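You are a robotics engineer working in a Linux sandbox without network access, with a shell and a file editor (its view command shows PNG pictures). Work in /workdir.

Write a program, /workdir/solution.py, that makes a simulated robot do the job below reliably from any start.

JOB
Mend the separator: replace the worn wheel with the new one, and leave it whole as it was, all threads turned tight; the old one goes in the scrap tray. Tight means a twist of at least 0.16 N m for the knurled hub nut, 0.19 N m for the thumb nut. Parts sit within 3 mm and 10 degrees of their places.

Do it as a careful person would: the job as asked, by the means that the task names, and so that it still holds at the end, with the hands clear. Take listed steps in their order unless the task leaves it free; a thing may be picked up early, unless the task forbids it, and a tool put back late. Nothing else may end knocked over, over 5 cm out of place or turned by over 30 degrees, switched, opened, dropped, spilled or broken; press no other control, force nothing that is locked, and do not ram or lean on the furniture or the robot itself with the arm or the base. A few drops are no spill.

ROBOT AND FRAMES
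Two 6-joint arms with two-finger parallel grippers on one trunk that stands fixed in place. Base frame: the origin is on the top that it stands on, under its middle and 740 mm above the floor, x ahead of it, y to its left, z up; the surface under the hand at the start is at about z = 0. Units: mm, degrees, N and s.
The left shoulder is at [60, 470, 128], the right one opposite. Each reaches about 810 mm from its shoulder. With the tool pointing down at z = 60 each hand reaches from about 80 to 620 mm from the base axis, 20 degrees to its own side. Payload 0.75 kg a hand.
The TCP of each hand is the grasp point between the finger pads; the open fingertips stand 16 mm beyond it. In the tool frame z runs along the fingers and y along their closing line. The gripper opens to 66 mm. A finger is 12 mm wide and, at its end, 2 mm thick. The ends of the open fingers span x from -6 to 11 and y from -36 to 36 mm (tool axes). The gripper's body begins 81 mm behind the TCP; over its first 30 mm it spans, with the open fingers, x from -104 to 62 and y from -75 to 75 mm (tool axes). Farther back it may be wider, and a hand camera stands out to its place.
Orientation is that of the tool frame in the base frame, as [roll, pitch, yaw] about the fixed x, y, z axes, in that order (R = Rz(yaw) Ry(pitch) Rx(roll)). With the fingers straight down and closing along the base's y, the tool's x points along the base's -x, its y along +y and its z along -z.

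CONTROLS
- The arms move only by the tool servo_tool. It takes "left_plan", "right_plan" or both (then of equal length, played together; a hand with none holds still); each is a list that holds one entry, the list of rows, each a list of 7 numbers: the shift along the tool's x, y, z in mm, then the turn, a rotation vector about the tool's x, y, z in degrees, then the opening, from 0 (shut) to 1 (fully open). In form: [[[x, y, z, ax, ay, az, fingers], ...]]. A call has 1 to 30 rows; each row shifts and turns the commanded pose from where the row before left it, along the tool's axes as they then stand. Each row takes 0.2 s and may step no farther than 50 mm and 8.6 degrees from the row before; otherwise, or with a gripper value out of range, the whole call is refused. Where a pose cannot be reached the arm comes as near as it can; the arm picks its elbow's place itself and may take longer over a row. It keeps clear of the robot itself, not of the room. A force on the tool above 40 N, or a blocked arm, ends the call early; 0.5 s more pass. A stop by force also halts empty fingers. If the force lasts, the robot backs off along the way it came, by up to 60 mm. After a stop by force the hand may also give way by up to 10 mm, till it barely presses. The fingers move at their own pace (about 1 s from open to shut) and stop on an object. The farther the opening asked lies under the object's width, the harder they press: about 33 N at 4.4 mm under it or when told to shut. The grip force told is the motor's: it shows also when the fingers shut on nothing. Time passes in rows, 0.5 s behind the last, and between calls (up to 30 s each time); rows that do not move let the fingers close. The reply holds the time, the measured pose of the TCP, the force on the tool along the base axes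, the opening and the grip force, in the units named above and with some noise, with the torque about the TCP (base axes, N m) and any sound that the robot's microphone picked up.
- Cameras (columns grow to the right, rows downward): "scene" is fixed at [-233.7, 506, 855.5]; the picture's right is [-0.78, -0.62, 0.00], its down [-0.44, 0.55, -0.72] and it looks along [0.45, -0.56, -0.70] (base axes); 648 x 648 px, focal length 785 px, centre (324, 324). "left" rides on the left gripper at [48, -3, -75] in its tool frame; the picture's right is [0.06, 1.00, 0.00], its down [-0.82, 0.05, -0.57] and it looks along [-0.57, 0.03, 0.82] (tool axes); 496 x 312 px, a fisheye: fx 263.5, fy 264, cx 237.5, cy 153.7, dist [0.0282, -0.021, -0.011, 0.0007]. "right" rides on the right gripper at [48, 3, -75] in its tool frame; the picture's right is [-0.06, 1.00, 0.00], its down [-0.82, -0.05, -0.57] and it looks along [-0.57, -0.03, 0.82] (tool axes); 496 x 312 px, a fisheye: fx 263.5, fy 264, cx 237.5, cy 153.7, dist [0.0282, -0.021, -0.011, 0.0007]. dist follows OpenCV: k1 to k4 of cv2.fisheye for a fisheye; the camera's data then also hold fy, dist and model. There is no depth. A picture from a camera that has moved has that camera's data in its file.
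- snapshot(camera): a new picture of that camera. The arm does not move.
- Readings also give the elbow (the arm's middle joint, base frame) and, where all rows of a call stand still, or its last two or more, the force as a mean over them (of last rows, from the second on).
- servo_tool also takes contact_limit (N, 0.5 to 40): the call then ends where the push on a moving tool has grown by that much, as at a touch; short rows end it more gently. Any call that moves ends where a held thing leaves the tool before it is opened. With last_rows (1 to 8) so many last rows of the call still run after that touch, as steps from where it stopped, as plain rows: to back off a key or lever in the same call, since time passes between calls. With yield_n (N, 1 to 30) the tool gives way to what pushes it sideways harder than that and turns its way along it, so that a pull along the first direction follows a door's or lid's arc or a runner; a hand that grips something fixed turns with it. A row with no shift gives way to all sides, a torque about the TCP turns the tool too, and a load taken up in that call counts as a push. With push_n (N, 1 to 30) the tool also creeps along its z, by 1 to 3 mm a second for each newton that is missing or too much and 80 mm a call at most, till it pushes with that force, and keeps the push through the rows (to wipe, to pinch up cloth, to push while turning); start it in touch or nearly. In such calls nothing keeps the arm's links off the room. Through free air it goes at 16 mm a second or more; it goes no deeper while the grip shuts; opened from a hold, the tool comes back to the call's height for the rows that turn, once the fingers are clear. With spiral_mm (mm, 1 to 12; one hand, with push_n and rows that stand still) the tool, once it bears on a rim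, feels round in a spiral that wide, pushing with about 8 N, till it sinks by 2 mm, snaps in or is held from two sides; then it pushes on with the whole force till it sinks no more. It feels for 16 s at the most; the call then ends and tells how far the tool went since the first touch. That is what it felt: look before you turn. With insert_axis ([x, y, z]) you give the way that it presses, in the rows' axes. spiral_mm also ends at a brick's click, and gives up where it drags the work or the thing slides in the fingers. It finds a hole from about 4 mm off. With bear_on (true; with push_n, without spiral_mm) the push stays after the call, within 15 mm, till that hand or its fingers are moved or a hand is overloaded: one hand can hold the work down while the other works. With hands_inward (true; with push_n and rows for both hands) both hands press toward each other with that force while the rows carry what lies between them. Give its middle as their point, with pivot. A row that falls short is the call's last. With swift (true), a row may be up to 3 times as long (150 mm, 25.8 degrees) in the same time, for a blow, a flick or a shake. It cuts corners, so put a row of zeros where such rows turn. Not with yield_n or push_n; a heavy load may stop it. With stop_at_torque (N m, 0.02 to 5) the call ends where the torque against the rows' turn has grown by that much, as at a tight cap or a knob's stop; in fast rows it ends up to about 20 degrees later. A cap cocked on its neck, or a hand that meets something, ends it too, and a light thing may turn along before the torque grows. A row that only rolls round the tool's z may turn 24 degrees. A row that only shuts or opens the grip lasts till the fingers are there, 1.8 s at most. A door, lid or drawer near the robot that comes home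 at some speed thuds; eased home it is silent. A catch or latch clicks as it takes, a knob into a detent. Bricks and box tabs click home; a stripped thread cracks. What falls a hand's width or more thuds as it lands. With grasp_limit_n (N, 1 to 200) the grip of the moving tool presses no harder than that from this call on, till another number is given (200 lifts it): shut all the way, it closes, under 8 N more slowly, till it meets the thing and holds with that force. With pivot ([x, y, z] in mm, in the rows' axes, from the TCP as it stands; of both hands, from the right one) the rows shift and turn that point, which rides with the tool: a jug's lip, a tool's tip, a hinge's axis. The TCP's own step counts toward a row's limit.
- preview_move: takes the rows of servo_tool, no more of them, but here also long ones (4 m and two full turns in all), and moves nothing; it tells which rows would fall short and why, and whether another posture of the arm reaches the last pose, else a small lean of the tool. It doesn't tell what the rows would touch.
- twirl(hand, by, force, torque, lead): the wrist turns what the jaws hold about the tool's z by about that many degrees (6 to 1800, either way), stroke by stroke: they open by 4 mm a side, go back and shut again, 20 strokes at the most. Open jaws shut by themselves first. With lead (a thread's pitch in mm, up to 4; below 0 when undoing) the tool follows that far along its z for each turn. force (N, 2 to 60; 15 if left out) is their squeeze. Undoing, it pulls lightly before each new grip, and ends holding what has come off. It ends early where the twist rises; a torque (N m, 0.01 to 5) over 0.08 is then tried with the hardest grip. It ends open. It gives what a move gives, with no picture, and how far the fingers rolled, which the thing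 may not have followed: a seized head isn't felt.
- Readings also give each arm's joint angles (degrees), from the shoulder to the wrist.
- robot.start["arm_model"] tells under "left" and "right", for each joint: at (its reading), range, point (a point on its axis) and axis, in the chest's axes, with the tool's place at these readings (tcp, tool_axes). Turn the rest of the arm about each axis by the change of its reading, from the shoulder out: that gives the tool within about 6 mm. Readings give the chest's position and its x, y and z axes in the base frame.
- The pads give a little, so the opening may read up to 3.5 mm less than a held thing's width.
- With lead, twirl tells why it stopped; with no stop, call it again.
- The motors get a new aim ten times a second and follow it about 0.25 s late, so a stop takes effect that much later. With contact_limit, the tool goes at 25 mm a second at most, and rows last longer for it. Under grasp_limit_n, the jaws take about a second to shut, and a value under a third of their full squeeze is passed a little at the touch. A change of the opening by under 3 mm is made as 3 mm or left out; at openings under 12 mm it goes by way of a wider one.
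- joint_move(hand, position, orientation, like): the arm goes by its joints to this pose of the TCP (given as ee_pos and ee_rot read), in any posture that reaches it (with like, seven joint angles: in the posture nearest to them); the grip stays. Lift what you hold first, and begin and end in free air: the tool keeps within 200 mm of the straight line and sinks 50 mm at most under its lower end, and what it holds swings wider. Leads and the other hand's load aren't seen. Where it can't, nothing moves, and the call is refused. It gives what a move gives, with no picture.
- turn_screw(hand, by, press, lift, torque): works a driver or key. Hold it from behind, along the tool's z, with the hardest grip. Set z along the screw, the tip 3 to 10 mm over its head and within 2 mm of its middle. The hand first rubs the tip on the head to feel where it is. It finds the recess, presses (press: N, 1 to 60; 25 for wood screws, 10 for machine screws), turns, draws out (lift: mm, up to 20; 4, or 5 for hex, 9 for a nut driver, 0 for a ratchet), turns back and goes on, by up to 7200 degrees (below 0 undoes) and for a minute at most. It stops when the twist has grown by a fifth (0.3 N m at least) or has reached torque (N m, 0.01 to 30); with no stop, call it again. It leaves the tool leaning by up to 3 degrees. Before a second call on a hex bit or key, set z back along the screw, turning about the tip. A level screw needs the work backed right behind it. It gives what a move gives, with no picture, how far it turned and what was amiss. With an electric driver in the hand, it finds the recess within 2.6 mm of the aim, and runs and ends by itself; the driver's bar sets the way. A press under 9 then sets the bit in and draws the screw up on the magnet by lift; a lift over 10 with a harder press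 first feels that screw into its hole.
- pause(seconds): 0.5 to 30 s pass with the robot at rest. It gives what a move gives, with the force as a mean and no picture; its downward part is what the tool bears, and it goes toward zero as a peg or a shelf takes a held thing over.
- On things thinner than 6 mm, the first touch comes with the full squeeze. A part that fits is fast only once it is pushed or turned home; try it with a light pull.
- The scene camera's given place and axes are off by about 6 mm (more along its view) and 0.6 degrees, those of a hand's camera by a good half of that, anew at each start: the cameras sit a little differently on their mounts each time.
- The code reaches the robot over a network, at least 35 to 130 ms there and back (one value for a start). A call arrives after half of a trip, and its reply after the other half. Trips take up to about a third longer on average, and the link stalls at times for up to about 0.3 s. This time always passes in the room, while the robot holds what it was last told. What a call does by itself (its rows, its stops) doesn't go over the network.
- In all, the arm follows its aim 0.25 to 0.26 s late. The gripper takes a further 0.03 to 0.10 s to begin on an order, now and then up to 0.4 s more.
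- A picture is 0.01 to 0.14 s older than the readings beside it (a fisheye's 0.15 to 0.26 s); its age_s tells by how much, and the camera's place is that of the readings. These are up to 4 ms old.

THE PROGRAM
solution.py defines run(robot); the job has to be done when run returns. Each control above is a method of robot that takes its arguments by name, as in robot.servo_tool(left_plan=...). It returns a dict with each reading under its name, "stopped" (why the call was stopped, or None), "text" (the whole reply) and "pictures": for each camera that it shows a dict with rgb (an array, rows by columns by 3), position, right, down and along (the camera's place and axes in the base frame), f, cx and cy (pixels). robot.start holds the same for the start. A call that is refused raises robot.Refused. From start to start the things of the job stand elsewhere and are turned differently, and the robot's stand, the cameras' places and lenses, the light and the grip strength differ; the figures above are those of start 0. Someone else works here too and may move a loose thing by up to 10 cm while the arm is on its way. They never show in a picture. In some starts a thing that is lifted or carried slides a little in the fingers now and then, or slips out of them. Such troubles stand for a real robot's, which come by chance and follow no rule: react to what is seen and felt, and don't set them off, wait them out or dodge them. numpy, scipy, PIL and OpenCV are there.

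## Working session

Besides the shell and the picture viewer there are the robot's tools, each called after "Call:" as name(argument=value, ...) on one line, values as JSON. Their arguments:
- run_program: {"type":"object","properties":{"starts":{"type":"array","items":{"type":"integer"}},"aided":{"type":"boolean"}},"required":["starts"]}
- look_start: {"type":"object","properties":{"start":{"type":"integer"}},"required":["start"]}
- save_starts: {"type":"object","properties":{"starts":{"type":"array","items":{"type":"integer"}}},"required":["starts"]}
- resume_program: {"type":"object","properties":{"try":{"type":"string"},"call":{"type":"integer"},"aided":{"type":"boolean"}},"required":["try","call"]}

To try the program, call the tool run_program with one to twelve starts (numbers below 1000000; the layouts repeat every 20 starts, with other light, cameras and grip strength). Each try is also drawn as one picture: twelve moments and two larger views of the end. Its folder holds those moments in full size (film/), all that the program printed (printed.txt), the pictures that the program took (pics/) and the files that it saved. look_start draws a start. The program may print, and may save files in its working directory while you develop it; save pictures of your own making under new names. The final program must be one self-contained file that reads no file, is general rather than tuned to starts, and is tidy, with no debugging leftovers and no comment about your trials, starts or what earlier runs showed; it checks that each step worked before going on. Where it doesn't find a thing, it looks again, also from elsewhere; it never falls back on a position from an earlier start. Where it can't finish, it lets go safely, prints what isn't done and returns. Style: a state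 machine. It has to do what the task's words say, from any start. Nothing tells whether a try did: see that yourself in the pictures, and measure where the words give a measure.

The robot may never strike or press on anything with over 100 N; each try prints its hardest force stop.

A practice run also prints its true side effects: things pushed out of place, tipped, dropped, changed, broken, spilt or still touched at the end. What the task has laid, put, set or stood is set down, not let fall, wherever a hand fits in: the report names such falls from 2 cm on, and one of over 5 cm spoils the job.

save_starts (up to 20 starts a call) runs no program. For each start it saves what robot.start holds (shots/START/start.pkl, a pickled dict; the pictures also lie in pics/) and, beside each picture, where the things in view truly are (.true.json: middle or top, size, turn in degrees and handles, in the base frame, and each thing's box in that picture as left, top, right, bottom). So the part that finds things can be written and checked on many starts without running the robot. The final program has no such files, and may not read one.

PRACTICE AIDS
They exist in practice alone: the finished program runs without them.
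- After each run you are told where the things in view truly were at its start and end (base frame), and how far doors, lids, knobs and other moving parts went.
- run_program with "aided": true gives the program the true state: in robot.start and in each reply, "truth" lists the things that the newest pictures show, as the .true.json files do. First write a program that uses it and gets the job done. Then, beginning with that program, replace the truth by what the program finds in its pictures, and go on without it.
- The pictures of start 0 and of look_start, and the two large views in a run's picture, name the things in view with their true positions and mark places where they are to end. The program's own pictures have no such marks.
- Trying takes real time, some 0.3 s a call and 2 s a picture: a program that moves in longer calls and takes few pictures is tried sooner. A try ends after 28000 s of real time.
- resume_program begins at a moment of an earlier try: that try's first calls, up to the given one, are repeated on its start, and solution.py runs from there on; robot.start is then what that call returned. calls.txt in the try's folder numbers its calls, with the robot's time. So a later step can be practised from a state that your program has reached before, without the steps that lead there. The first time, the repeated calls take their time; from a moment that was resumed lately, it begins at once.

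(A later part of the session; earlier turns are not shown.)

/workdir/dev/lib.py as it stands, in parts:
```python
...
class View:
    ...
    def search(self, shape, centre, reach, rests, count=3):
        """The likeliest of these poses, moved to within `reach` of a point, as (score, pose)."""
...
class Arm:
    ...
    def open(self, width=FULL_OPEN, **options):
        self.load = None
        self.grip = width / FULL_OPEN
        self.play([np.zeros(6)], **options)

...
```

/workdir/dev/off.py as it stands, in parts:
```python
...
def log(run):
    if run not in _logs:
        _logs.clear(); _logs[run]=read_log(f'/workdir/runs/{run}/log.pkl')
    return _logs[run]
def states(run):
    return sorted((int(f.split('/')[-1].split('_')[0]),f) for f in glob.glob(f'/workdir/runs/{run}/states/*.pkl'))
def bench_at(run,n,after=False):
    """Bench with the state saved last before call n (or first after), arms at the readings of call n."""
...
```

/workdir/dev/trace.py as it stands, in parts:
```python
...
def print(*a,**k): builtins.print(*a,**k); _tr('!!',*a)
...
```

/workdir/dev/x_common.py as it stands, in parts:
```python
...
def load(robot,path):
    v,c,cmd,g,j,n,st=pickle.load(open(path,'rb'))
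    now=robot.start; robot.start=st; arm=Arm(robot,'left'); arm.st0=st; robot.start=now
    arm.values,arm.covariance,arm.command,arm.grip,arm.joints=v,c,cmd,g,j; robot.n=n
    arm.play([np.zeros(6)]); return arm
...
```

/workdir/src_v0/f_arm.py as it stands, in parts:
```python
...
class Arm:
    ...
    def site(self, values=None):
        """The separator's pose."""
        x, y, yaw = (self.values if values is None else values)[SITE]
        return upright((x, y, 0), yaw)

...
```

Call:
run_program(starts=[20,21,22,23,24,25,26,27,28,33,35,36], aided=true)

```text
start 20: the program ran to its end; ended at 1959 s after 749 calls; force stops 0; side effects: none; picture: runs/015_start20/film.png
truly, at the start (base frame, mm): new wheel middle [160.0, -38.0, 11.0], turned -178.0 degrees; spacer collar middle [280.0, 60.0, 78.0], turned -90.0 degrees; wheel guard middle [280.0, 60.0, 125.0], turned -90.0 degrees; thumb nut middle [280.0, 112.0, 125.0], turned -90.0 degrees; thumb nut middle [280.0, 8.0, 125.0], turned -90.0 degrees; worn wheel middle [280.0, 60.0, 61.0], turned -90.0 degrees; scrap tray top [290.0, 320.0, 3.0], turned -90.0 degrees; scrap tray middle [290.0, 320.0, 15.0], turned -90.0 degrees; leaflet middle [493.0, 24.0, 133.0], turned -87.0 degrees; grip housing middle [340.0, 730.0, 53.0], turned -90.0 degrees
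truly, at the end (base frame, mm): new wheel middle [280.0, 60.0, 61.0], turned -90.0 degrees; spacer collar middle [280.0, 60.0, 78.0], turned -161.0 degrees; wheel guard middle [280.0, 60.0, 124.0], turned -91.0 degrees; thumb nut middle [280.0, 112.0, 125.0], turned 135.0 degrees; thumb nut middle [280.0, 8.0, 125.0], turned -58.0 degrees; worn wheel middle [289.0, 318.0, 15.0], turned -22.0 degrees; scrap tray top [290.0, 320.0, 3.0], turned -90.0 degrees; scrap tray middle [290.0, 320.0, 15.0], turned -90.0 degrees; grip housing middle [340.0, 730.0, 53.0], turned -90.0 degrees; clamp ring middle [235.0, 710.0, 7.0], turned -90.0 degrees
DROP worn wheel at d 1 z 98
scrap: the worn wheel has slipped out of the fingers
the worn wheel stands 6 mm above its seat
DROP spacer collar at d 13 z 101
put_on: the spacer collar has slipped out of the fingers
DROP right thumb nut at d 80 z 142
put_on: the right thumb nut has slipped out of the fingers
The separator is mended.
END t 1958.7 cpu 475

start 21: the program ran to its end; ended at 919 s after 425 calls; force stops 0; side effects: none; picture: runs/015_start21/film.png
truly, at the start (base frame, mm): new wheel middle [105.0, 2.0, 11.0], turned 92.0 degrees; spacer collar middle [330.0, 60.0, 78.0], turned -90.0 degrees; wheel guard middle [330.0, 60.0, 125.0], turned -90.0 degrees; thumb nut middle [330.0, 112.0, 125.0], turned -90.0 degrees; thumb nut middle [330.0, 8.0, 125.0], turned -90.0 degrees; worn wheel middle [330.0, 60.0, 61.0], turned -90.0 degrees; scrap tray top [340.0, 320.0, 3.0], turned -90.0 degrees; scrap tray middle [340.0, 320.0, 15.0], turned -90.0 degrees; leaflet middle [520.0, -7.0, 133.0], turned -80.0 degrees
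truly, at the end (base frame, mm): new wheel middle [330.0, 60.0, 61.0], turned -92.0 degrees; spacer collar middle [330.0, 60.0, 78.0], turned -85.0 degrees; wheel guard middle [110.0, 120.0, 13.0], turned -90.0 degrees; knurled hub nut middle [194.0, 91.0, 8.0], turned 88.0 degrees; thumb nut middle [230.0, 180.0, 8.0], turned -180.0 degrees; thumb nut middle [158.0, 13.0, 13.0], turned -73.0 degrees; worn wheel middle [336.0, 317.0, 15.0], turned -28.0 degrees; scrap tray top [340.0, 320.0, 3.0], turned -90.0 degrees; scrap tray middle [340.0, 320.0, 15.0], turned -90.0 degrees
DROP new wheel at d 74 z 132
put_on: the new wheel has slipped out of the fingers
fetch: the right arm can't be calibrated
press_home: the new wheel stops above its seat
DROP hub nut at d 25 z 131
put_on: the hub nut has slipped out of the fingers
fetch: no hand gets at the hub nut
fetch: no hand gets at the hub nut
fetch: no hand gets at the hub nut
fetch: no hand gets at the hub nut
Not done: the hub nut isn't on its seat; the wheel guard isn't on its seat; the right thumb nut isn't on its seat; the left thumb nut isn't on its seat.
END t 919.4 cpu 133

start 22: the program ran to its end; ended at 1224 s after 591 calls; force stops 0; side effects: none; picture: runs/015_start22/film.png
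truly, at the start (base frame, mm): new wheel middle [147.0, 7.0, 11.0], turned -55.0 degrees; spacer collar middle [330.0, 60.0, 78.0], turned -90.0 degrees; wheel guard middle [330.0, 60.0, 125.0], turned -90.0 degrees; knurled hub nut middle [330.0, 60.0, 91.0], turned -90.0 degrees; thumb nut middle [330.0, 112.0, 125.0], turned -90.0 degrees; thumb nut middle [330.0, 8.0, 125.0], turned -90.0 degrees; worn wheel middle [330.0, 60.0, 61.0], turned -90.0 degrees; scrap tray top [340.0, 320.0, 3.0], turned -90.0 degrees; scrap tray middle [340.0, 320.0, 15.0], turned -90.0 degrees
truly, at the end (base frame, mm): new wheel middle [330.0, 60.0, 61.0], turned -92.0 degrees; spacer collar middle [330.0, 60.0, 78.0], turned -81.0 degrees; wheel guard middle [330.0, 60.0, 124.0], turned -90.0 degrees; knurled hub nut middle [330.0, 60.0, 91.0], turned -172.0 degrees; thumb nut middle [330.0, 112.0, 125.0], turned 156.0 degrees; thumb nut middle [330.0, 8.0, 125.0], turned 136.0 degrees; worn wheel middle [336.0, 318.0, 15.0], turned -28.0 degrees; scrap tray top [340.0, 320.0, 3.0], turned -90.0 degrees; scrap tray middle [340.0, 320.0, 15.0], turned -90.0 degrees; grip housing middle [390.0, 730.0, 53.0], turned -90.0 degrees; clamp ring middle [285.0, 710.0, 7.0], turned -90.0 degrees
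put_on: the new wheel has slipped out of the fingers
DROP wheel guard at d 25 z 140
put_on: the wheel guard has slipped out of the fingers
put_on: the wheel guard has slipped out of the fingers
DROP left thumb nut at d 1 z 133
put_on: the left thumb nut has slipped out of the fingers
the left thumb nut stands 5 mm above its seat
unscrew: stopped in row 6 (left hand): the held thing left the tool; the commanded pose is now the measured one
The separator is mended.
END t 1224.0 cpu 121

start 23: the program ran to its end; ended at 2264 s after 392 calls; force stops 0; side effects: sep wheel worn was dropped, not set down; picture: runs/015_start23/film.png
truly, at the start (base frame, mm): new wheel middle [163.0, 59.0, 11.0], turned 120.0 degrees; spacer collar middle [330.0, 60.0, 78.0], turned -90.0 degrees; wheel guard middle [330.0, 60.0, 125.0], turned -90.0 degrees; knurled hub nut middle [330.0, 60.0, 91.0], turned -90.0 degrees; thumb nut middle [330.0, 112.0, 125.0], turned -90.0 degrees; thumb nut middle [330.0, 8.0, 125.0], turned -90.0 degrees; worn wheel middle [330.0, 60.0, 61.0], turned -90.0 degrees; scrap tray top [340.0, 320.0, 3.0], turned -90.0 degrees; scrap tray middle [340.0, 320.0, 15.0], turned -90.0 degrees; leaflet middle [620.0, 167.0, 133.0], turned -88.0 degrees
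truly, at the end (base frame, mm): new wheel middle [162.0, 59.0, 11.0], turned 120.0 degrees; spacer collar middle [289.0, 200.0, 6.0], turned 62.0 degrees; wheel guard middle [112.0, 141.0, 13.0], turned -135.0 degrees; knurled hub nut middle [212.0, 1.0, 8.0], turned -135.0 degrees; thumb nut middle [210.0, 118.0, 8.0], turned -134.0 degrees; thumb nut middle [229.0, 179.0, 8.0], turned 0.0 degrees; worn wheel middle [212.0, 76.0, 16.0], turned -109.0 degrees; scrap tray top [340.0, 320.0, 3.0], turned -90.0 degrees; scrap tray middle [340.0, 320.0, 15.0], turned -90.0 degrees
DROP worn wheel at d 17 z 124
scrap: the worn wheel has slipped out of the fingers
find: the worn wheel can't be found
find: the worn wheel can't be found
find: the worn wheel can't be found
find: the worn wheel can't be found
Not done: the worn wheel isn't in the scrap tray; the new wheel isn't on its seat; the spacer collar isn't on its seat; the hub nut isn't on its seat; the wheel guard isn't on its seat; the right thumb nut isn't on its seat; the left thumb nut isn't on its seat.
END t 2263.6 cpu 1674

start 24: the program ran to its end; ended at 1584 s after 555 calls; force stops 0; side effects: sep hub nut on the floor; picture: runs/015_start24/film.png
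truly, at the start (base frame, mm): new wheel middle [315.0, -177.0, 11.0], turned -176.0 degrees; spacer collar middle [330.0, 60.0, 78.0], turned -90.0 degrees; wheel guard middle [330.0, 60.0, 125.0], turned -90.0 degrees; knurled hub nut middle [330.0, 60.0, 91.0], turned -90.0 degrees; thumb nut middle [330.0, 112.0, 125.0], turned -90.0 degrees; thumb nut middle [330.0, 8.0, 125.0], turned -90.0 degrees; worn wheel middle [330.0, 60.0, 61.0], turned -90.0 degrees; scrap tray top [340.0, 320.0, 3.0], turned -90.0 degrees; scrap tray middle [340.0, 320.0, 15.0], turned -90.0 degrees; leaflet middle [558.0, 136.0, 133.0], turned -101.0 degrees
truly, at the end (base frame, mm): new wheel middle [330.0, 60.0, 61.0], turned -89.0 degrees; spacer collar middle [330.0, 60.0, 78.0], turned -68.0 degrees; wheel guard middle [170.0, 220.0, 13.0], turned -135.0 degrees; thumb nut middle [210.0, 141.0, 8.0], turned -136.0 degrees; thumb nut middle [149.0, 98.0, 8.0], turned -46.0 degrees; worn wheel middle [334.0, 320.0, 15.0], turned -30.0 degrees; scrap tray top [340.0, 320.0, 3.0], turned -90.0 degrees; scrap tray middle [340.0, 320.0, 15.0], turned -90.0 degrees; grip housing middle [390.0, 730.0, 53.0], turned -90.0 degrees; clamp ring middle [285.0, 710.0, 7.0], turned -90.0 degrees; leaflet middle [558.0, 136.0, 133.0], turned -101.0 degrees
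DROP worn wheel at d 1 z 98
scrap: the worn wheel has slipped out of the fingers
the spacer collar sits badly in the fingers
put_on: the spacer collar has slipped out of the fingers
DROP hub nut at d 16 z 140
put_on: the hub nut has slipped out of the fingers
fetch: the fingers missed the hub nut
fetch: no hand gets at the hub nut
fetch: no hand gets at the hub nut
fetch: no hand gets at the hub nut
fetch: no hand gets at the hub nut
Not done: the hub nut isn't on its seat; the wheel guard isn't on its seat; the right thumb nut isn't on its seat; the left thumb nut isn't on its seat.
END t 1583.5 cpu 590

start 25: the program ran to its end; ended at 686 s after 281 calls; force stops 0; side effects: none; picture: runs/015_start25/film.png
truly, at the start (base frame, mm): new wheel middle [263.0, -109.0, 11.0], turned 111.0 degrees; spacer collar middle [230.0, 60.0, 78.0], turned -90.0 degrees; wheel guard middle [230.0, 60.0, 125.0], turned -90.0 degrees; thumb nut middle [230.0, 112.0, 125.0], turned -90.0 degrees; thumb nut middle [230.0, 8.0, 125.0], turned -90.0 degrees; worn wheel middle [230.0, 60.0, 61.0], turned -90.0 degrees; scrap tray top [240.0, 320.0, 3.0], turned -90.0 degrees; scrap tray middle [240.0, 320.0, 15.0], turned -90.0 degrees; leaflet middle [482.0, 100.0, 133.0], turned -81.0 degrees
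truly, at the end (base frame, mm): new wheel middle [249.0, 91.0, 68.0], turned 71.0 degrees; spacer collar middle [225.0, 203.0, 6.0], turned 69.0 degrees; wheel guard middle [66.0, 239.0, 13.0], turned -134.0 degrees; knurled hub nut middle [168.0, 200.0, 8.0], turned 179.0 degrees; thumb nut middle [109.0, 162.0, 8.0], turned -135.0 degrees; thumb nut middle [48.0, 118.0, 8.0], turned 1.0 degrees; worn wheel middle [238.0, 317.0, 15.0], turned -30.0 degrees; scrap tray top [240.0, 320.0, 3.0], turned -90.0 degrees; scrap tray middle [240.0, 320.0, 15.0], turned -90.0 degrees; grip housing middle [290.0, 730.0, 53.0], turned -90.0 degrees; leaflet middle [482.0, 100.0, 133.0], turned -81.0 degrees
draw_off: the spacer collar has slipped out of the fingers
the spacer collar stands 4 mm above its seat
DROP new wheel at d 0 z 104
put_on: the new wheel has slipped out of the fingers
fetch: no hand gets at the new wheel
fetch: no hand gets at the new wheel
fetch: no hand gets at the new wheel
fetch: no hand gets at the new wheel
Not done: the new wheel isn't on its seat; the spacer collar isn't on its seat; the hub nut isn't on its seat; the wheel guard isn't on its seat; the right thumb nut isn't on its seat; the left thumb nut isn't on its seat.
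END t 685.6 cpu 138

start 26: the program ran to its end; ended at 3875 s after 940 calls; force stops 0; side effects: none; picture: runs/015_start26/film.png
truly, at the start (base frame, mm): new wheel middle [219.0, 29.0, 11.0], turned 80.0 degrees; spacer collar middle [330.0, 60.0, 78.0], turned -90.0 degrees; wheel guard middle [330.0, 60.0, 125.0], turned -90.0 degrees; thumb nut middle [330.0, 112.0, 125.0], turned -90.0 degrees; thumb nut middle [330.0, 8.0, 125.0], turned -90.0 degrees; worn wheel middle [330.0, 60.0, 61.0], turned -90.0 degrees; scrap tray top [340.0, 320.0, 3.0], turned -90.0 degrees; scrap tray middle [340.0, 320.0, 15.0], turned -90.0 degrees; grip housing middle [390.0, 730.0, 53.0], turned -90.0 degrees; clamp ring middle [285.0, 710.0, 7.0], turned -90.0 degrees
truly, at the end (base frame, mm): new wheel middle [330.0, 60.0, 61.0], turned -88.0 degrees; spacer collar middle [330.0, 60.0, 78.0], turned -84.0 degrees; wheel guard middle [330.0, 60.0, 125.0], turned -90.0 degrees; thumb nut middle [317.0, 115.0, 128.0], turned -169.0 degrees; thumb nut middle [330.0, 8.0, 125.0], turned 131.0 degrees; worn wheel middle [337.0, 318.0, 15.0], turned -23.0 degrees; scrap tray top [340.0, 320.0, 3.0], turned -90.0 degrees; scrap tray middle [340.0, 320.0, 15.0], turned -90.0 degrees; clamp ring middle [285.0, 710.0, 7.0], turned -90.0 degrees; grip housing middle [390.0, 730.0, 53.0], turned -90.0 degrees
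park: the new wheel has slipped out of the fingers
lift_off: the fingers missed the spacer collar
DROP spacer collar at d 9 z 109
put_on: the spacer collar has slipped out of the fingers
DROP wheel guard at d 71 z 138
put_on: the wheel guard has slipped out of the fingers
DROP left thumb nut at d 8 z 138
put_on: the left thumb nut has slipped out of the fingers
Not done: the left thumb nut isn't on its seat.
END t 3875.4 cpu 2464

start 27: the program ran to its end; ended at 2345 s after 517 calls; force stops 0; side effects: none; picture: runs/015_start27/film.png
truly, at the start (base frame, mm): new wheel middle [199.0, 147.0, 11.0], turned -30.0 degrees; spacer collar middle [330.0, 60.0, 78.0], turned -90.0 degrees; wheel guard middle [330.0, 60.0, 125.0], turned -90.0 degrees; thumb nut middle [330.0, 112.0, 125.0], turned -90.0 degrees; thumb nut middle [330.0, 8.0, 125.0], turned -90.0 degrees; worn wheel middle [330.0, 60.0, 61.0], turned -90.0 degrees; scrap tray top [340.0, 320.0, 3.0], turned -90.0 degrees; scrap tray middle [340.0, 320.0, 15.0], turned -90.0 degrees; leaflet middle [503.0, 10.0, 133.0], turned -94.0 degrees
truly, at the end (base frame, mm): new wheel middle [199.0, 147.0, 11.0], turned -30.0 degrees; spacer collar middle [328.0, 202.0, 6.0], turned 61.0 degrees; wheel guard middle [111.0, 107.0, 13.0], turned -91.0 degrees; knurled hub nut middle [193.0, 3.0, 8.0], turned -46.0 degrees; thumb nut middle [210.0, 60.0, 8.0], turned -135.0 degrees; thumb nut middle [248.0, 200.0, 8.0], turned 179.0 degrees; worn wheel middle [294.0, 108.0, 61.0], turned 88.0 degrees; scrap tray top [340.0, 320.0, 3.0], turned -90.0 degrees; scrap tray middle [340.0, 320.0, 15.0], turned -90.0 degrees; grip housing middle [390.0, 730.0, 53.0], turned -90.0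 degrees; clamp ring middle [285.0, 710.0, 7.0], turned -90.0 degrees
DROP worn wheel at d 11 z 99
scrap: the worn wheel has slipped out of the fingers
Not done: the worn wheel isn't in the scrap tray; the new wheel isn't on its seat; the spacer collar isn't on its seat; the hub nut isn't on its seat; the wheel guard isn't on its seat; the right thumb nut isn't on its seat; the left thumb nut isn't on its seat.
END t 2344.4 cpu 1504

start 28: the program ran to its end; ended at 1476 s after 637 calls; force stops 0; side effects: none; picture: runs/015_start28/film.png
truly, at the start (base frame, mm): new wheel middle [277.0, -82.0, 11.0], turned -87.0 degrees; spacer collar middle [330.0, 60.0, 78.0], turned -90.0 degrees; wheel guard middle [330.0, 60.0, 125.0], turned -90.0 degrees; knurled hub nut middle [330.0, 60.0, 91.0], turned -90.0 degrees; thumb nut middle [330.0, 112.0, 125.0], turned -90.0 degrees; thumb nut middle [330.0, 8.0, 125.0], turned -90.0 degrees; worn wheel middle [330.0, 60.0, 61.0], turned -90.0 degrees; scrap tray top [340.0, 320.0, 3.0], turned -90.0 degrees; scrap tray middle [340.0, 320.0, 15.0], turned -90.0 degrees; leaflet middle [571.0, 66.0, 133.0], turned -103.0 degrees
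truly, at the end (base frame, mm): new wheel middle [330.0, 60.0, 61.0], turned -88.0 degrees; spacer collar middle [330.0, 60.0, 78.0], turned -85.0 degrees; wheel guard middle [329.0, 60.0, 124.0], turned -90.0 degrees; knurled hub nut middle [330.0, 60.0, 91.0], turned -178.0 degrees; thumb nut middle [330.0, 112.0, 125.0], turned 142.0 degrees; thumb nut middle [330.0, 8.0, 125.0], turned -75.0 degrees; worn wheel middle [339.0, 317.0, 15.0], turned -23.0 degrees; scrap tray top [340.0, 320.0, 3.0], turned -90.0 degrees; scrap tray middle [340.0, 320.0, 15.0], turned -90.0 degrees; grip housing middle [390.0, 730.0, 53.0], turned -90.0 degrees; clamp ring middle [285.0, 710.0, 7.0], turned -90.0 degrees
park: the new wheel has slipped out of the fingers
DROP new wheel at d 93 z 129
put_on: the new wheel has slipped out of the fingers
DROP hub nut at d 1 z 109
put_on: the hub nut has slipped out of the fingers
the hub nut stands 7 mm above its seat
unscrew: stopped in row 5 (left hand): the held thing left the tool; the commanded pose is now the measured one
DROP right thumb nut at d 20 z 142
put_on: the right thumb nut has slipped out of the fingers
The separator is mended.
END t 1475.6 cpu 254

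start 33: the program ran to its end; ended at 1214 s after 568 calls; force stops 0; side effects: none; picture: runs/015_start33/film.png
truly, at the start (base frame, mm): new wheel middle [377.0, -129.0, 11.0], turned 119.0 degrees; wheel guard middle [280.0, 60.0, 125.0], turned -90.0 degrees; thumb nut middle [280.0, 112.0, 125.0], turned -90.0 degrees; thumb nut middle [280.0, 8.0, 125.0], turned -90.0 degrees; worn wheel middle [280.0, 60.0, 61.0], turned -90.0 degrees; scrap tray top [290.0, 320.0, 3.0], turned -90.0 degrees; scrap tray middle [290.0, 320.0, 15.0], turned -90.0 degrees; leaflet middle [543.0, -74.0, 133.0], turned -91.0 degrees
truly, at the end (base frame, mm): new wheel middle [280.0, 60.0, 61.0], turned -89.0 degrees; wheel guard middle [280.0, 59.0, 124.0], turned -90.0 degrees; thumb nut middle [280.0, 112.0, 125.0], turned 139.0 degrees; thumb nut middle [280.0, 8.0, 125.0], turned 125.0 degrees; worn wheel middle [285.0, 318.0, 15.0], turned -24.0 degrees; scrap tray top [290.0, 320.0, 3.0], turned -90.0 degrees; scrap tray middle [290.0, 320.0, 15.0], turned -90.0 degrees; grip housing middle [340.0, 730.0, 53.0], turned -90.0 degrees; clamp ring middle [235.0, 710.0, 7.0], turned -90.0 degrees
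DROP spacer collar at d 16 z 132
put_on: the spacer collar has slipped out of the fingers
put_on: the wheel guard has slipped out of the fingers
DROP left thumb nut at d 1 z 135
put_on: the left thumb nut has slipped out of the fingers
the left thumb nut stands 6 mm above its seat
unscrew: stopped in row 7 (left hand): the held thing left the tool; the commanded pose is now the measured one
The separator is mended.
END t 1213.8 cpu 111

start 35: the program ran to its end; ended at 1318 s after 582 calls; force stops 0; side effects: none; picture: runs/015_start35/film.png
truly, at the start (base frame, mm): new wheel middle [243.0, 193.0, 11.0], turned -20.0 degrees; spacer collar middle [230.0, 60.0, 78.0], turned -90.0 degrees; wheel guard middle [230.0, 60.0, 125.0], turned -90.0 degrees; knurled hub nut middle [230.0, 60.0, 91.0], turned -90.0 degrees; thumb nut middle [230.0, 112.0, 125.0], turned -90.0 degrees; thumb nut middle [230.0, 8.0, 125.0], turned -90.0 degrees; worn wheel middle [230.0, 60.0, 61.0], turned -90.0 degrees; scrap tray top [240.0, 320.0, 3.0], turned -90.0 degrees; scrap tray middle [240.0, 320.0, 15.0], turned -90.0 degrees; leaflet middle [507.0, 68.0, 133.0], turned -88.0 degrees; grip housing middle [290.0, 730.0, 53.0], turned -90.0 degrees
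truly, at the end (base frame, mm): new wheel middle [230.0, 60.0, 61.0], turned -90.0 degrees; spacer collar middle [230.0, 60.0, 78.0], turned -89.0 degrees; wheel guard middle [230.0, 59.0, 124.0], turned -90.0 degrees; knurled hub nut middle [230.0, 60.0, 91.0], turned 141.0 degrees; thumb nut middle [230.0, 112.0, 125.0], turned 20.0 degrees; thumb nut middle [230.0, 8.0, 125.0], turned -7.0 degrees; worn wheel middle [239.0, 317.0, 15.0], turned -24.0 degrees; scrap tray top [240.0, 320.0, 3.0], turned -90.0 degrees; scrap tray middle [240.0, 320.0, 15.0], turned -90.0 degrees; grip housing middle [290.0, 730.0, 53.0], turned -90.0 degrees; clamp ring middle [185.0, 710.0, 7.0], turned -90.0 degrees; leaflet middle [507.0, 68.0, 133.0], turned -88.0 degrees
DROP new wheel at d 1 z 110
put_on: the new wheel has slipped out of the fingers
the spacer collar sits badly in the fingers
DROP hub nut at d 0 z 110
put_on: the hub nut has slipped out of the fingers
the hub nut stands 7 mm above its seat
unscrew: stopped in row 6 (left hand): the held thing left the tool; the commanded pose is now the measured one
DROP right thumb nut at d 94 z 132
put_on: the right thumb nut has slipped out of the fingers
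The separator is mended.
END t 1317.8 cpu 127

start 36: the program ran to its end; ended at 1305 s after 611 calls; force stops 0; side effects: none; picture: runs/015_start36/film.png
truly, at the start (base frame, mm): new wheel middle [156.0, -88.0, 11.0], turned 31.0 degrees; wheel guard middle [230.0, 60.0, 125.0], turned -90.0 degrees; thumb nut middle [230.0, 112.0, 125.0], turned -90.0 degrees; thumb nut middle [230.0, 8.0, 125.0], turned -90.0 degrees; worn wheel middle [230.0, 60.0, 61.0], turned -90.0 degrees; scrap tray top [240.0, 320.0, 3.0], turned -90.0 degrees; scrap tray middle [240.0, 320.0, 15.0], turned -90.0 degrees; leaflet middle [493.0, 149.0, 133.0], turned -82.0 degrees; grip housing middle [290.0, 730.0, 53.0], turned -90.0 degrees; clamp ring middle [185.0, 710.0, 7.0], turned -90.0 degrees
truly, at the end (base frame, mm): new wheel middle [230.0, 60.0, 61.0], turned -88.0 degrees; spacer collar middle [230.0, 60.0, 78.0], turned -85.0 degrees; wheel guard middle [231.0, 60.0, 124.0], turned -90.0 degrees; thumb nut middle [230.0, 112.0, 125.0], turned 88.0 degrees; thumb nut middle [230.0, 8.0, 125.0], turned 116.0 degrees; worn wheel middle [240.0, 315.0, 15.0], turned -23.0 degrees; scrap tray top [240.0, 320.0, 3.0], turned -90.0 degrees; scrap tray middle [240.0, 320.0, 15.0], turned -90.0 degrees; grip housing middle [290.0, 730.0, 53.0], turned -90.0 degrees; clamp ring middle [185.0, 710.0, 7.0], turned -90.0 degrees; leaflet middle [493.0, 149.0, 133.0], turned -82.0 degrees
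DROP new wheel at d 1 z 113
put_on: the new wheel has slipped out of the fingers
the new wheel stands 6 mm above its seat
DROP wheel guard at d 15 z 140
put_on: the wheel guard has slipped out of the fingers
DROP left thumb nut at d 0 z 136
put_on: the left thumb nut has slipped out of the fingers
the left thumb nut stands 6 mm above its seat
The separator is mended.
END t 1304.8 cpu 116
```

```bash
cd /workdir; cat > /tmp/t8.py <<'E'
from off import *
import os,re
for d in sorted(glob.glob('/workdir/runs/01[2345]_start*')):
    run=os.path.basename(d); f=d+'/trace.txt' if os.path.exists(d+'/trace.txt') else d+'/printed.txt'
    t=open(f).read()
    for m in re.finditer(r'\[(\d+) servo_tool\] stopped in row (\d+) .*the held thing left.*\n(.*)\n',t):
        n=int(m[1])
        if 'unscrew' in m[3]: continue
        b=bench_at(run,n); a=b.left if b.left.load else b.right
        if not a.load:
            s=pickle.load(open([f for k,f in states(run) if k<n][-1],'rb'))[1]; a=getattr(b,s['arm'])
        L=log(run); rows=len(L[n][1][a.side+'_plan'][0])
        after=re.search(r'T\[\S+\]z\S+',t[m.end():])
        print(run,n,f'row {m[2]}/{rows}',m[3][3:40],'tcp rel',(a.place-b.site[:3,3]).round(),'->',after and after[0], 'X',b.site[0,3].round())
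E
dev/py /tmp/t8.py
```

```text
012_start18 451 row 8/21 _on: the left thumb nut has slipped o tcp rel [-84.  77. 167.] -> T[230.,138.]z0y91t0 X 336.0
012_start2 229 row 8/13 _on: the new wheel has slipped out of tcp rel [-109.  -31.  143.] -> T[168.,22.]z0y-56t0 X 329.0
014_start12 266 row 6/30 put_on: the new wheel has slipped out tcp rel [-121.   37.  144.] -> T[210.,102.]z0y55t0 X 342.0
014_start17 35 row 6/10 park: the new wheel has slipped out o tcp rel [-120.    2.   40.] -> T[214.,61.]z0y68t0 X 337.0
014_start17 295 row 13/30 put_on: the new wheel has slipped out tcp rel [-106.   26.  140.] -> T[214.,90.]z0y-171t0 X 337.0
014_start3 266 row 4/4 fetch: the hub nut has slipped out of tcp rel [-42. 142.  51.] -> T[284.,202.]z0y48t0 X 330.0
014_start4 210 row 12/13 park: the hub nut has slipped out of  tcp rel [-114.  -83.   54.] -> T[212.,-22.]z0y-90t0 X 324.0
015_start22 228 row 6/15 put_on: the new wheel has slipped out tcp rel [-167.  -44.  174.] -> T[146.,11.]z0y-48t0 X 328.0
015_start22 386 row 7/13 put_on: the wheel guard has slipped o tcp rel [-92. -65. 175.] -> T[214.,-22.]z0y-52t0 X 328.0
015_start22 491 row 3/3 put_on: the left thumb nut has slippe tcp rel [ -1.  53. 164.] -> T[330.,112.]z123y-176t0 X 328.0
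015_start24 326 row 5/9 put_on: the spacer collar has slipped tcp rel [-82.  22. 132.] -> T[226.,71.]z0y-68t0 X 325.0
015_start25 218 row 9/9 draw_off: the spacer collar has slipp tcp rel [ -1.  -2. 117.] -> T[230.,60.]z72y-81t0 X 230.0
015_start26 25 row 11/17 park: the new wheel has slipped out o tcp rel [-118.   13.  107.] -> T[213.,62.]z0y106t0 X 341.0
015_start28 35 row 5/30 park: the new wheel has slipped out o tcp rel [ -59. -141.  104.] -> T[277.,-84.]z0y-88t0 X 331.0
015_start33 388 row 6/13 put_on: the wheel guard has slipped o tcp rel [-197.  116.  173.] -> T[78.,178.]z0y-91t0 X 288.0
```

```bash
cd /workdir; for s in 21 24; do echo S$s; awk '/DROP \(.put_on., .hub nut/{f=1} f' runs/015_start$s/trace.txt | grep -v 'settle\|== recover' | sed 's/np.float64//g' | cut -c1-250 | head -24; done; grep -B12 -A3 "can't be calibrated" runs/015_start21/trace.txt | sed 's/np.float64//g'| cut -c1-250
```

```text
S21
!! DROP ('put_on', 'hub nut') [-24.04   5.22   0.  ] [301.46  62.35 130.79]
!! put_on: the hub nut has slipped out of the fingers
== find [hub nut] call 412 t 877 cpu 115
   seated hub nut -> None T[194.,91.]z0y88t180 sup 0.27 d[0.2,-0.2,1.7,0.7,0.9,0.] | sup 0.27 d[0.1,-0.2,-2.,0.7,0.7,-0.] | sup 0.28 d[0.,-0.2,-5.7,0.7,0.5,-0.] | sup 0.27 d[0.,0.,1.,-0.1,-0.1,-0.]
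   seated hub nut -> None T[194.,91.]z0y88t180 sup 0.24 d[0.5,0.,0.7,0.1,1.,-0.] | sup 0.30 d[0.5,0.1,-2.9,0.,1.4,-0.] | sup 0.10 d[-0.1,-0.1,1.1,0.3,0.1,0.] | sup 0.11 d[0.,0.,-2.6,0.1,0.2,0.]
   likely [418] hub nut -> [((0.96), '[375.5,65.2,75.4,177.2,95.6]'), ((0.95), '[359.5,66.,73.8,1.5,84.6]'), ((0.91), '[377.4,151.3,-0.,-0.,0.]')] T[194.,91.]z0y88t180 
   likely [420] hub nut -> [((1.11), '[368.8,61.9,64.7,89.6,90.2]'), ((0.97), '[365.8,62.,74.3,89.,90.]'), ((0.9), '[373.8,66.,57.4,180.,24.3]')] T[194.,91.]z0y88t180 
   note hub nut astray
== fetch [hub nut] call 420 t 902 cpu 131
!! fetch: no hand gets at the hub nut
== fetch [hub nut] call 421 t 909 cpu 131
!! fetch: no hand gets at the hub nut
== fetch [hub nut] call 422 t 911 cpu 132
!! fetch: no hand gets at the hub nut
== fetch [hub nut] call 423 t 912 cpu 132
!! fetch: no hand gets at the hub nut
== finish [hub nut] call 423 t 912 cpu 133
!! Not done: the hub nut isn't on its seat; the wheel guard isn't on its seat; the right thumb nut isn't on its seat; the left thumb nut isn't on its seat.
drags [3.,2.,2.,3.,2.,4.,9.,3.,4.,-1.,1.,-1.,4.,4.,1.,-2.,-2.,0.]
!! END t 919.4 cpu 133
S24
!! DROP ('put_on', 'hub nut') [-15.55  -3.06   0.  ] [311.94  59.89 139.64]
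   [369 servo_tool] heard: thud
   [370 servo_tool] heard: thud
!! put_on: the hub nut has slipped out of the fingers
== find [hub nut] call 372 t 737 cpu 85
   seated hub nut -> None T[-3590.,3082.]z-744y-40t90 sup 0.36 d[0.2,0.,1.,0.1,0.7,-0.] | sup 0.36 d[0.1,0.,-2.6,0.1,0.5,-0.] | sup 0.24 d[0.,0.1,2.5,-0.3,-0.1,0.] | sup 0.28 d[-0.,0.1,-1.2,-0.3,-0.,-0.]
   seated hub nut -> None T[-3463.,3294.]z-745y-167t90 sup 0.20 d[0.,-0.1,-1.7,0.6,0.6,0.] | sup 0.27 d[0.3,0.1,-1.7,-0.,0.8,0.] | sup 0.07 d[0.1,-0.,1.2,0.3,0.4,-0.] | sup 0.14 d[0.1,0.,-0.1,-0.4,0.2,-0.]
   likely [378] hub nut -> [((0.98), '[258.,41.7,12.8,0.4,81.2]'), ((0.88), '[371.5,56.9,75.,90.9,90.3]'), ((0.77), '[367.5,66.5,64.4,90.5,89.]')] T[-3463.,3294.]z-745y-167t90 
   likely [380] hub nut -> [((0.86), '[257.5,77.5,66.2,10.4,92.]'), ((0.82), '[272.6,60.3,66.1,165.6,89.]'), ((0.82), '[307.7,11.7,65.9,177.6,23.9]')] T[-3463.,3294.]z-745y-167t90 
   likely [382] hub nut -> [((1.0), '[271.8,54.3,65.,1.,87.2]'), ((0.93), '[256.,50.,63.8,1.5,87.4]'), ((0.75), '[259.2,8.9,13.3,2.,87.5]')] T[-3463.,3294.]z-745y-167t90 
   likely [384] hub nut -> [((0.98), '[371.2,51.2,74.7,92.9,91.4]'), ((0.85), '[369.,48.1,65.1,89.,89.9]'), ((0.83), '[325.6,22.,66.1,105.1,22.2]')] T[-3463.,3294.]z-745y-167t90 
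   likely [386] hub nut -> [((0.95), '[378.2,66.5,73.7,90.5,87.2]'), ((0.9), '[414.4,69.1,74.7,172.7,87.8]'), ((0.82), '[382.4,46.6,73.8,109.4,84.9]')] T[-3463.,3294.]z-745y-167t90 
   likely [388] hub nut -> [((1.02), '[373.5,47.5,73.5,1.1,86.9]'), ((1.01), '[392.3,52.4,75.5,90.9,96.8]'), ((1.01), '[374.1,44.,64.3,0.6,86.7]')] T[-3463.,3294.]z-745y-167t90 
   likely [390] hub nut -> [((0.84), '[301.9,23.2,57.1,74.8,17.4]'), ((0.78), '[355.8,43.4,66.6,-166.9,29.8]'), ((0.78), '[361.,49.4,57.2,-162.5,25.9]')] T[-3463.,3294.]z-745y-167t90 
   likely [392] hub nut -> [((1.06), '[330.4,88.1,65.7,-123.3,30.]'), ((1.05), '[309.4,15.4,73.5,10.9,89.]'), ((0.88), '[277.4,49.1,74.3,1.1,91.1]')] T[-3463.,3294.]z-745y-167t90 
   likely [394] hub nut -> [((0.85), '[365.4,63.,74.9,89.5,95.6]'), ((0.69), '[320.5,109.2,57.4,-179.4,25.6]'), ((0.66), '[316.3,108.4,67.4,-178.8,25.2]')] T[-3463.,3294.]z-745y-167t90 
   likely [396] hub nut -> [((1.02), '[316.5,105.1,65.,3.5,89.8]'), ((0.98), '[365.5,53.9,76.8,89.6,103.2]'), ((0.92), '[369.,49.,67.1,88.2,100.9]')] T[-3463.,3294.]z-745y-167t90 
   likely [398] hub nut -> [((0.81), '[336.3,-20.3,0.1,-0.,0.]'), ((0.73), '[323.7,16.1,65.9,92.5,90.7]'), ((0.72), '[304.6,-5.7,65.3,-54.6,23.8]')] T[-3463.,3294.]z-745y-167t90 
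   likely [400] hub nut -> [((0.79), '[323.,14.7,57.4,90.3,24.2]'), ((0.76), '[322.6,18.5,65.9,89.8,23.6]'), ((0.67), '[286.8,44.,65.6,33.7,95.9]')] T[-3463.,3294.]z-745y-167t90 
   likely [402] hub nut -> [((0.97), '[313.9,35.8,73.7,7.,92.8]'), ((0.97), '[318.4,28.8,66.2,5.3,94.8]'), ((0.88), '[319.,26.5,57.2,108.3,26.2]')] T[-3463.,3294.]z-745y-167t90 
   likely [404] hub nut -> [((0.86), '[365.5,101.9,64.7,109.3,88.6]')] T[-3463.,3294.]z-745y-167t90 
   likely [406] hub nut -> [((1.17), '[366.1,89.6,65.1,69.2,89.6]'), ((0.93), '[368.9,73.8,57.7,-176.2,28.5]'), ((0.91), '[354.9,78.7,66.1,168.4,29.2]')] T[-3463.,3294.]z-745y-167t90 
   likely [408] hub nut -> [((1.04), '[368.,49.6,75.4,106.9,90.6]'), ((0.95), '[381.1,62.6,66.9,90.4,100.1]'), ((0.75), '[377.2,55.2,66.4,5.7,26.5]')] T[-3463.,3294.]z-745y-167t90 
   likely [410] hub nut -> [((0.97), '[373.5,106.6,64.7,0.2,86.2]'), ((0.95), '[377.,91.5,13.8,0.9,86.4]'), ((0.94), '[366.2,84.,66.1,-71.4,28.8]')] T[-3463.,3294.]z-745y-167t90 
   settle [232] err [0.5,0.1,-0.7,0.5,-0.2,0.2]
   shut [233] tcp [205.8,93.1,26.9] w -80 op 27.9 F [-1.4,2.2,-0.6] Mz -0.03 sq 33.3
== put_on [new wheel] call 234 t 494 cpu 57
!! DROP ('put_on', 'new wheel') [-61.98 -41.13   0.  ] [260.74  14.78 132.37]
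!! put_on: the new wheel has slipped out of the fingers
== recover [new wheel] call 239 t 506 cpu 58
== find [new wheel] call 241 t 508 cpu 58
   likely [243] new wheel -> [((1.35), '[216.2,51.7,21.4,0.,175.7]'), ((1.12), '[212.7,49.9,22.3,23.5,140.2]'), ((0.92), '[217.4,52.6,0.8,-0.,0.]')] T[220.,54.]z0y-65t180 
   likely [245] new wheel -> [((1.39), '[215.8,50.6,20.8,-0.,177.4]'), ((1.15), '[212.2,50.7,23.4,-10.1,141.6]'), ((0.88), '[219.,51.6,1.8,-0.,0.]')] T[220.,54.]z0y-65t180 
   note new wheel astray
== fetch [new wheel] call 245 t 533 cpu 85
   calibrate right False [0.,0.,0.,0.,0.,0.,0.,0.,0.,0.,0.,-0.3,-0.,6.7,0.2,0.,-0.3,0.,0.,0.5,0.,0.,0.] T[110.,120.]z0y-90t0
!! fetch: the right arm can't be calibrated
== recover [new wheel] call 256 t 567 cpu 91
== fetch [new wheel] call 257 t 568 cpu 91
   calibrate right True [2.6,-0.8,0.7,-4.,-2.4,-0.7,-0.3,0.1,-0.8,0.2,-0.1,-0.8,-0.1,7.1,0.2,0.1,-0.2,-0.3,-1.1,0.3,327.2,58.2,-0.] T[110.,120.]z0y-90t0
```

```bash
cd /workdir && ls && ls src dev && wc -l src/*
```

```text
dev
pics
runs
shots
solution.py
src
src_v0
src_v1
src_v2
start0
dev:
base0.py
build.py
bundle0.py
drops.py
ed.py
edge0.py
finger0.py
hooks.py
kin0.py
leaf.pkl
lib.py
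lib_v1.py
mont.py
moved_test.py
off.py
plan_test.py
py
trace.py
util.py
x1.py
x2.py
x3.py
x_common.py

src:
a_head.py
b_geom.py
c_shape.py
d_parts.py
e_vision.py
f_arm.py
g_bench.py
h_job.py
   15 src/a_head.py
  109 src/b_geom.py
  128 src/c_shape.py
  184 src/d_parts.py
  231 src/e_vision.py
  315 src/f_arm.py
  469 src/g_bench.py
  448 src/h_job.py
 1899 total
```

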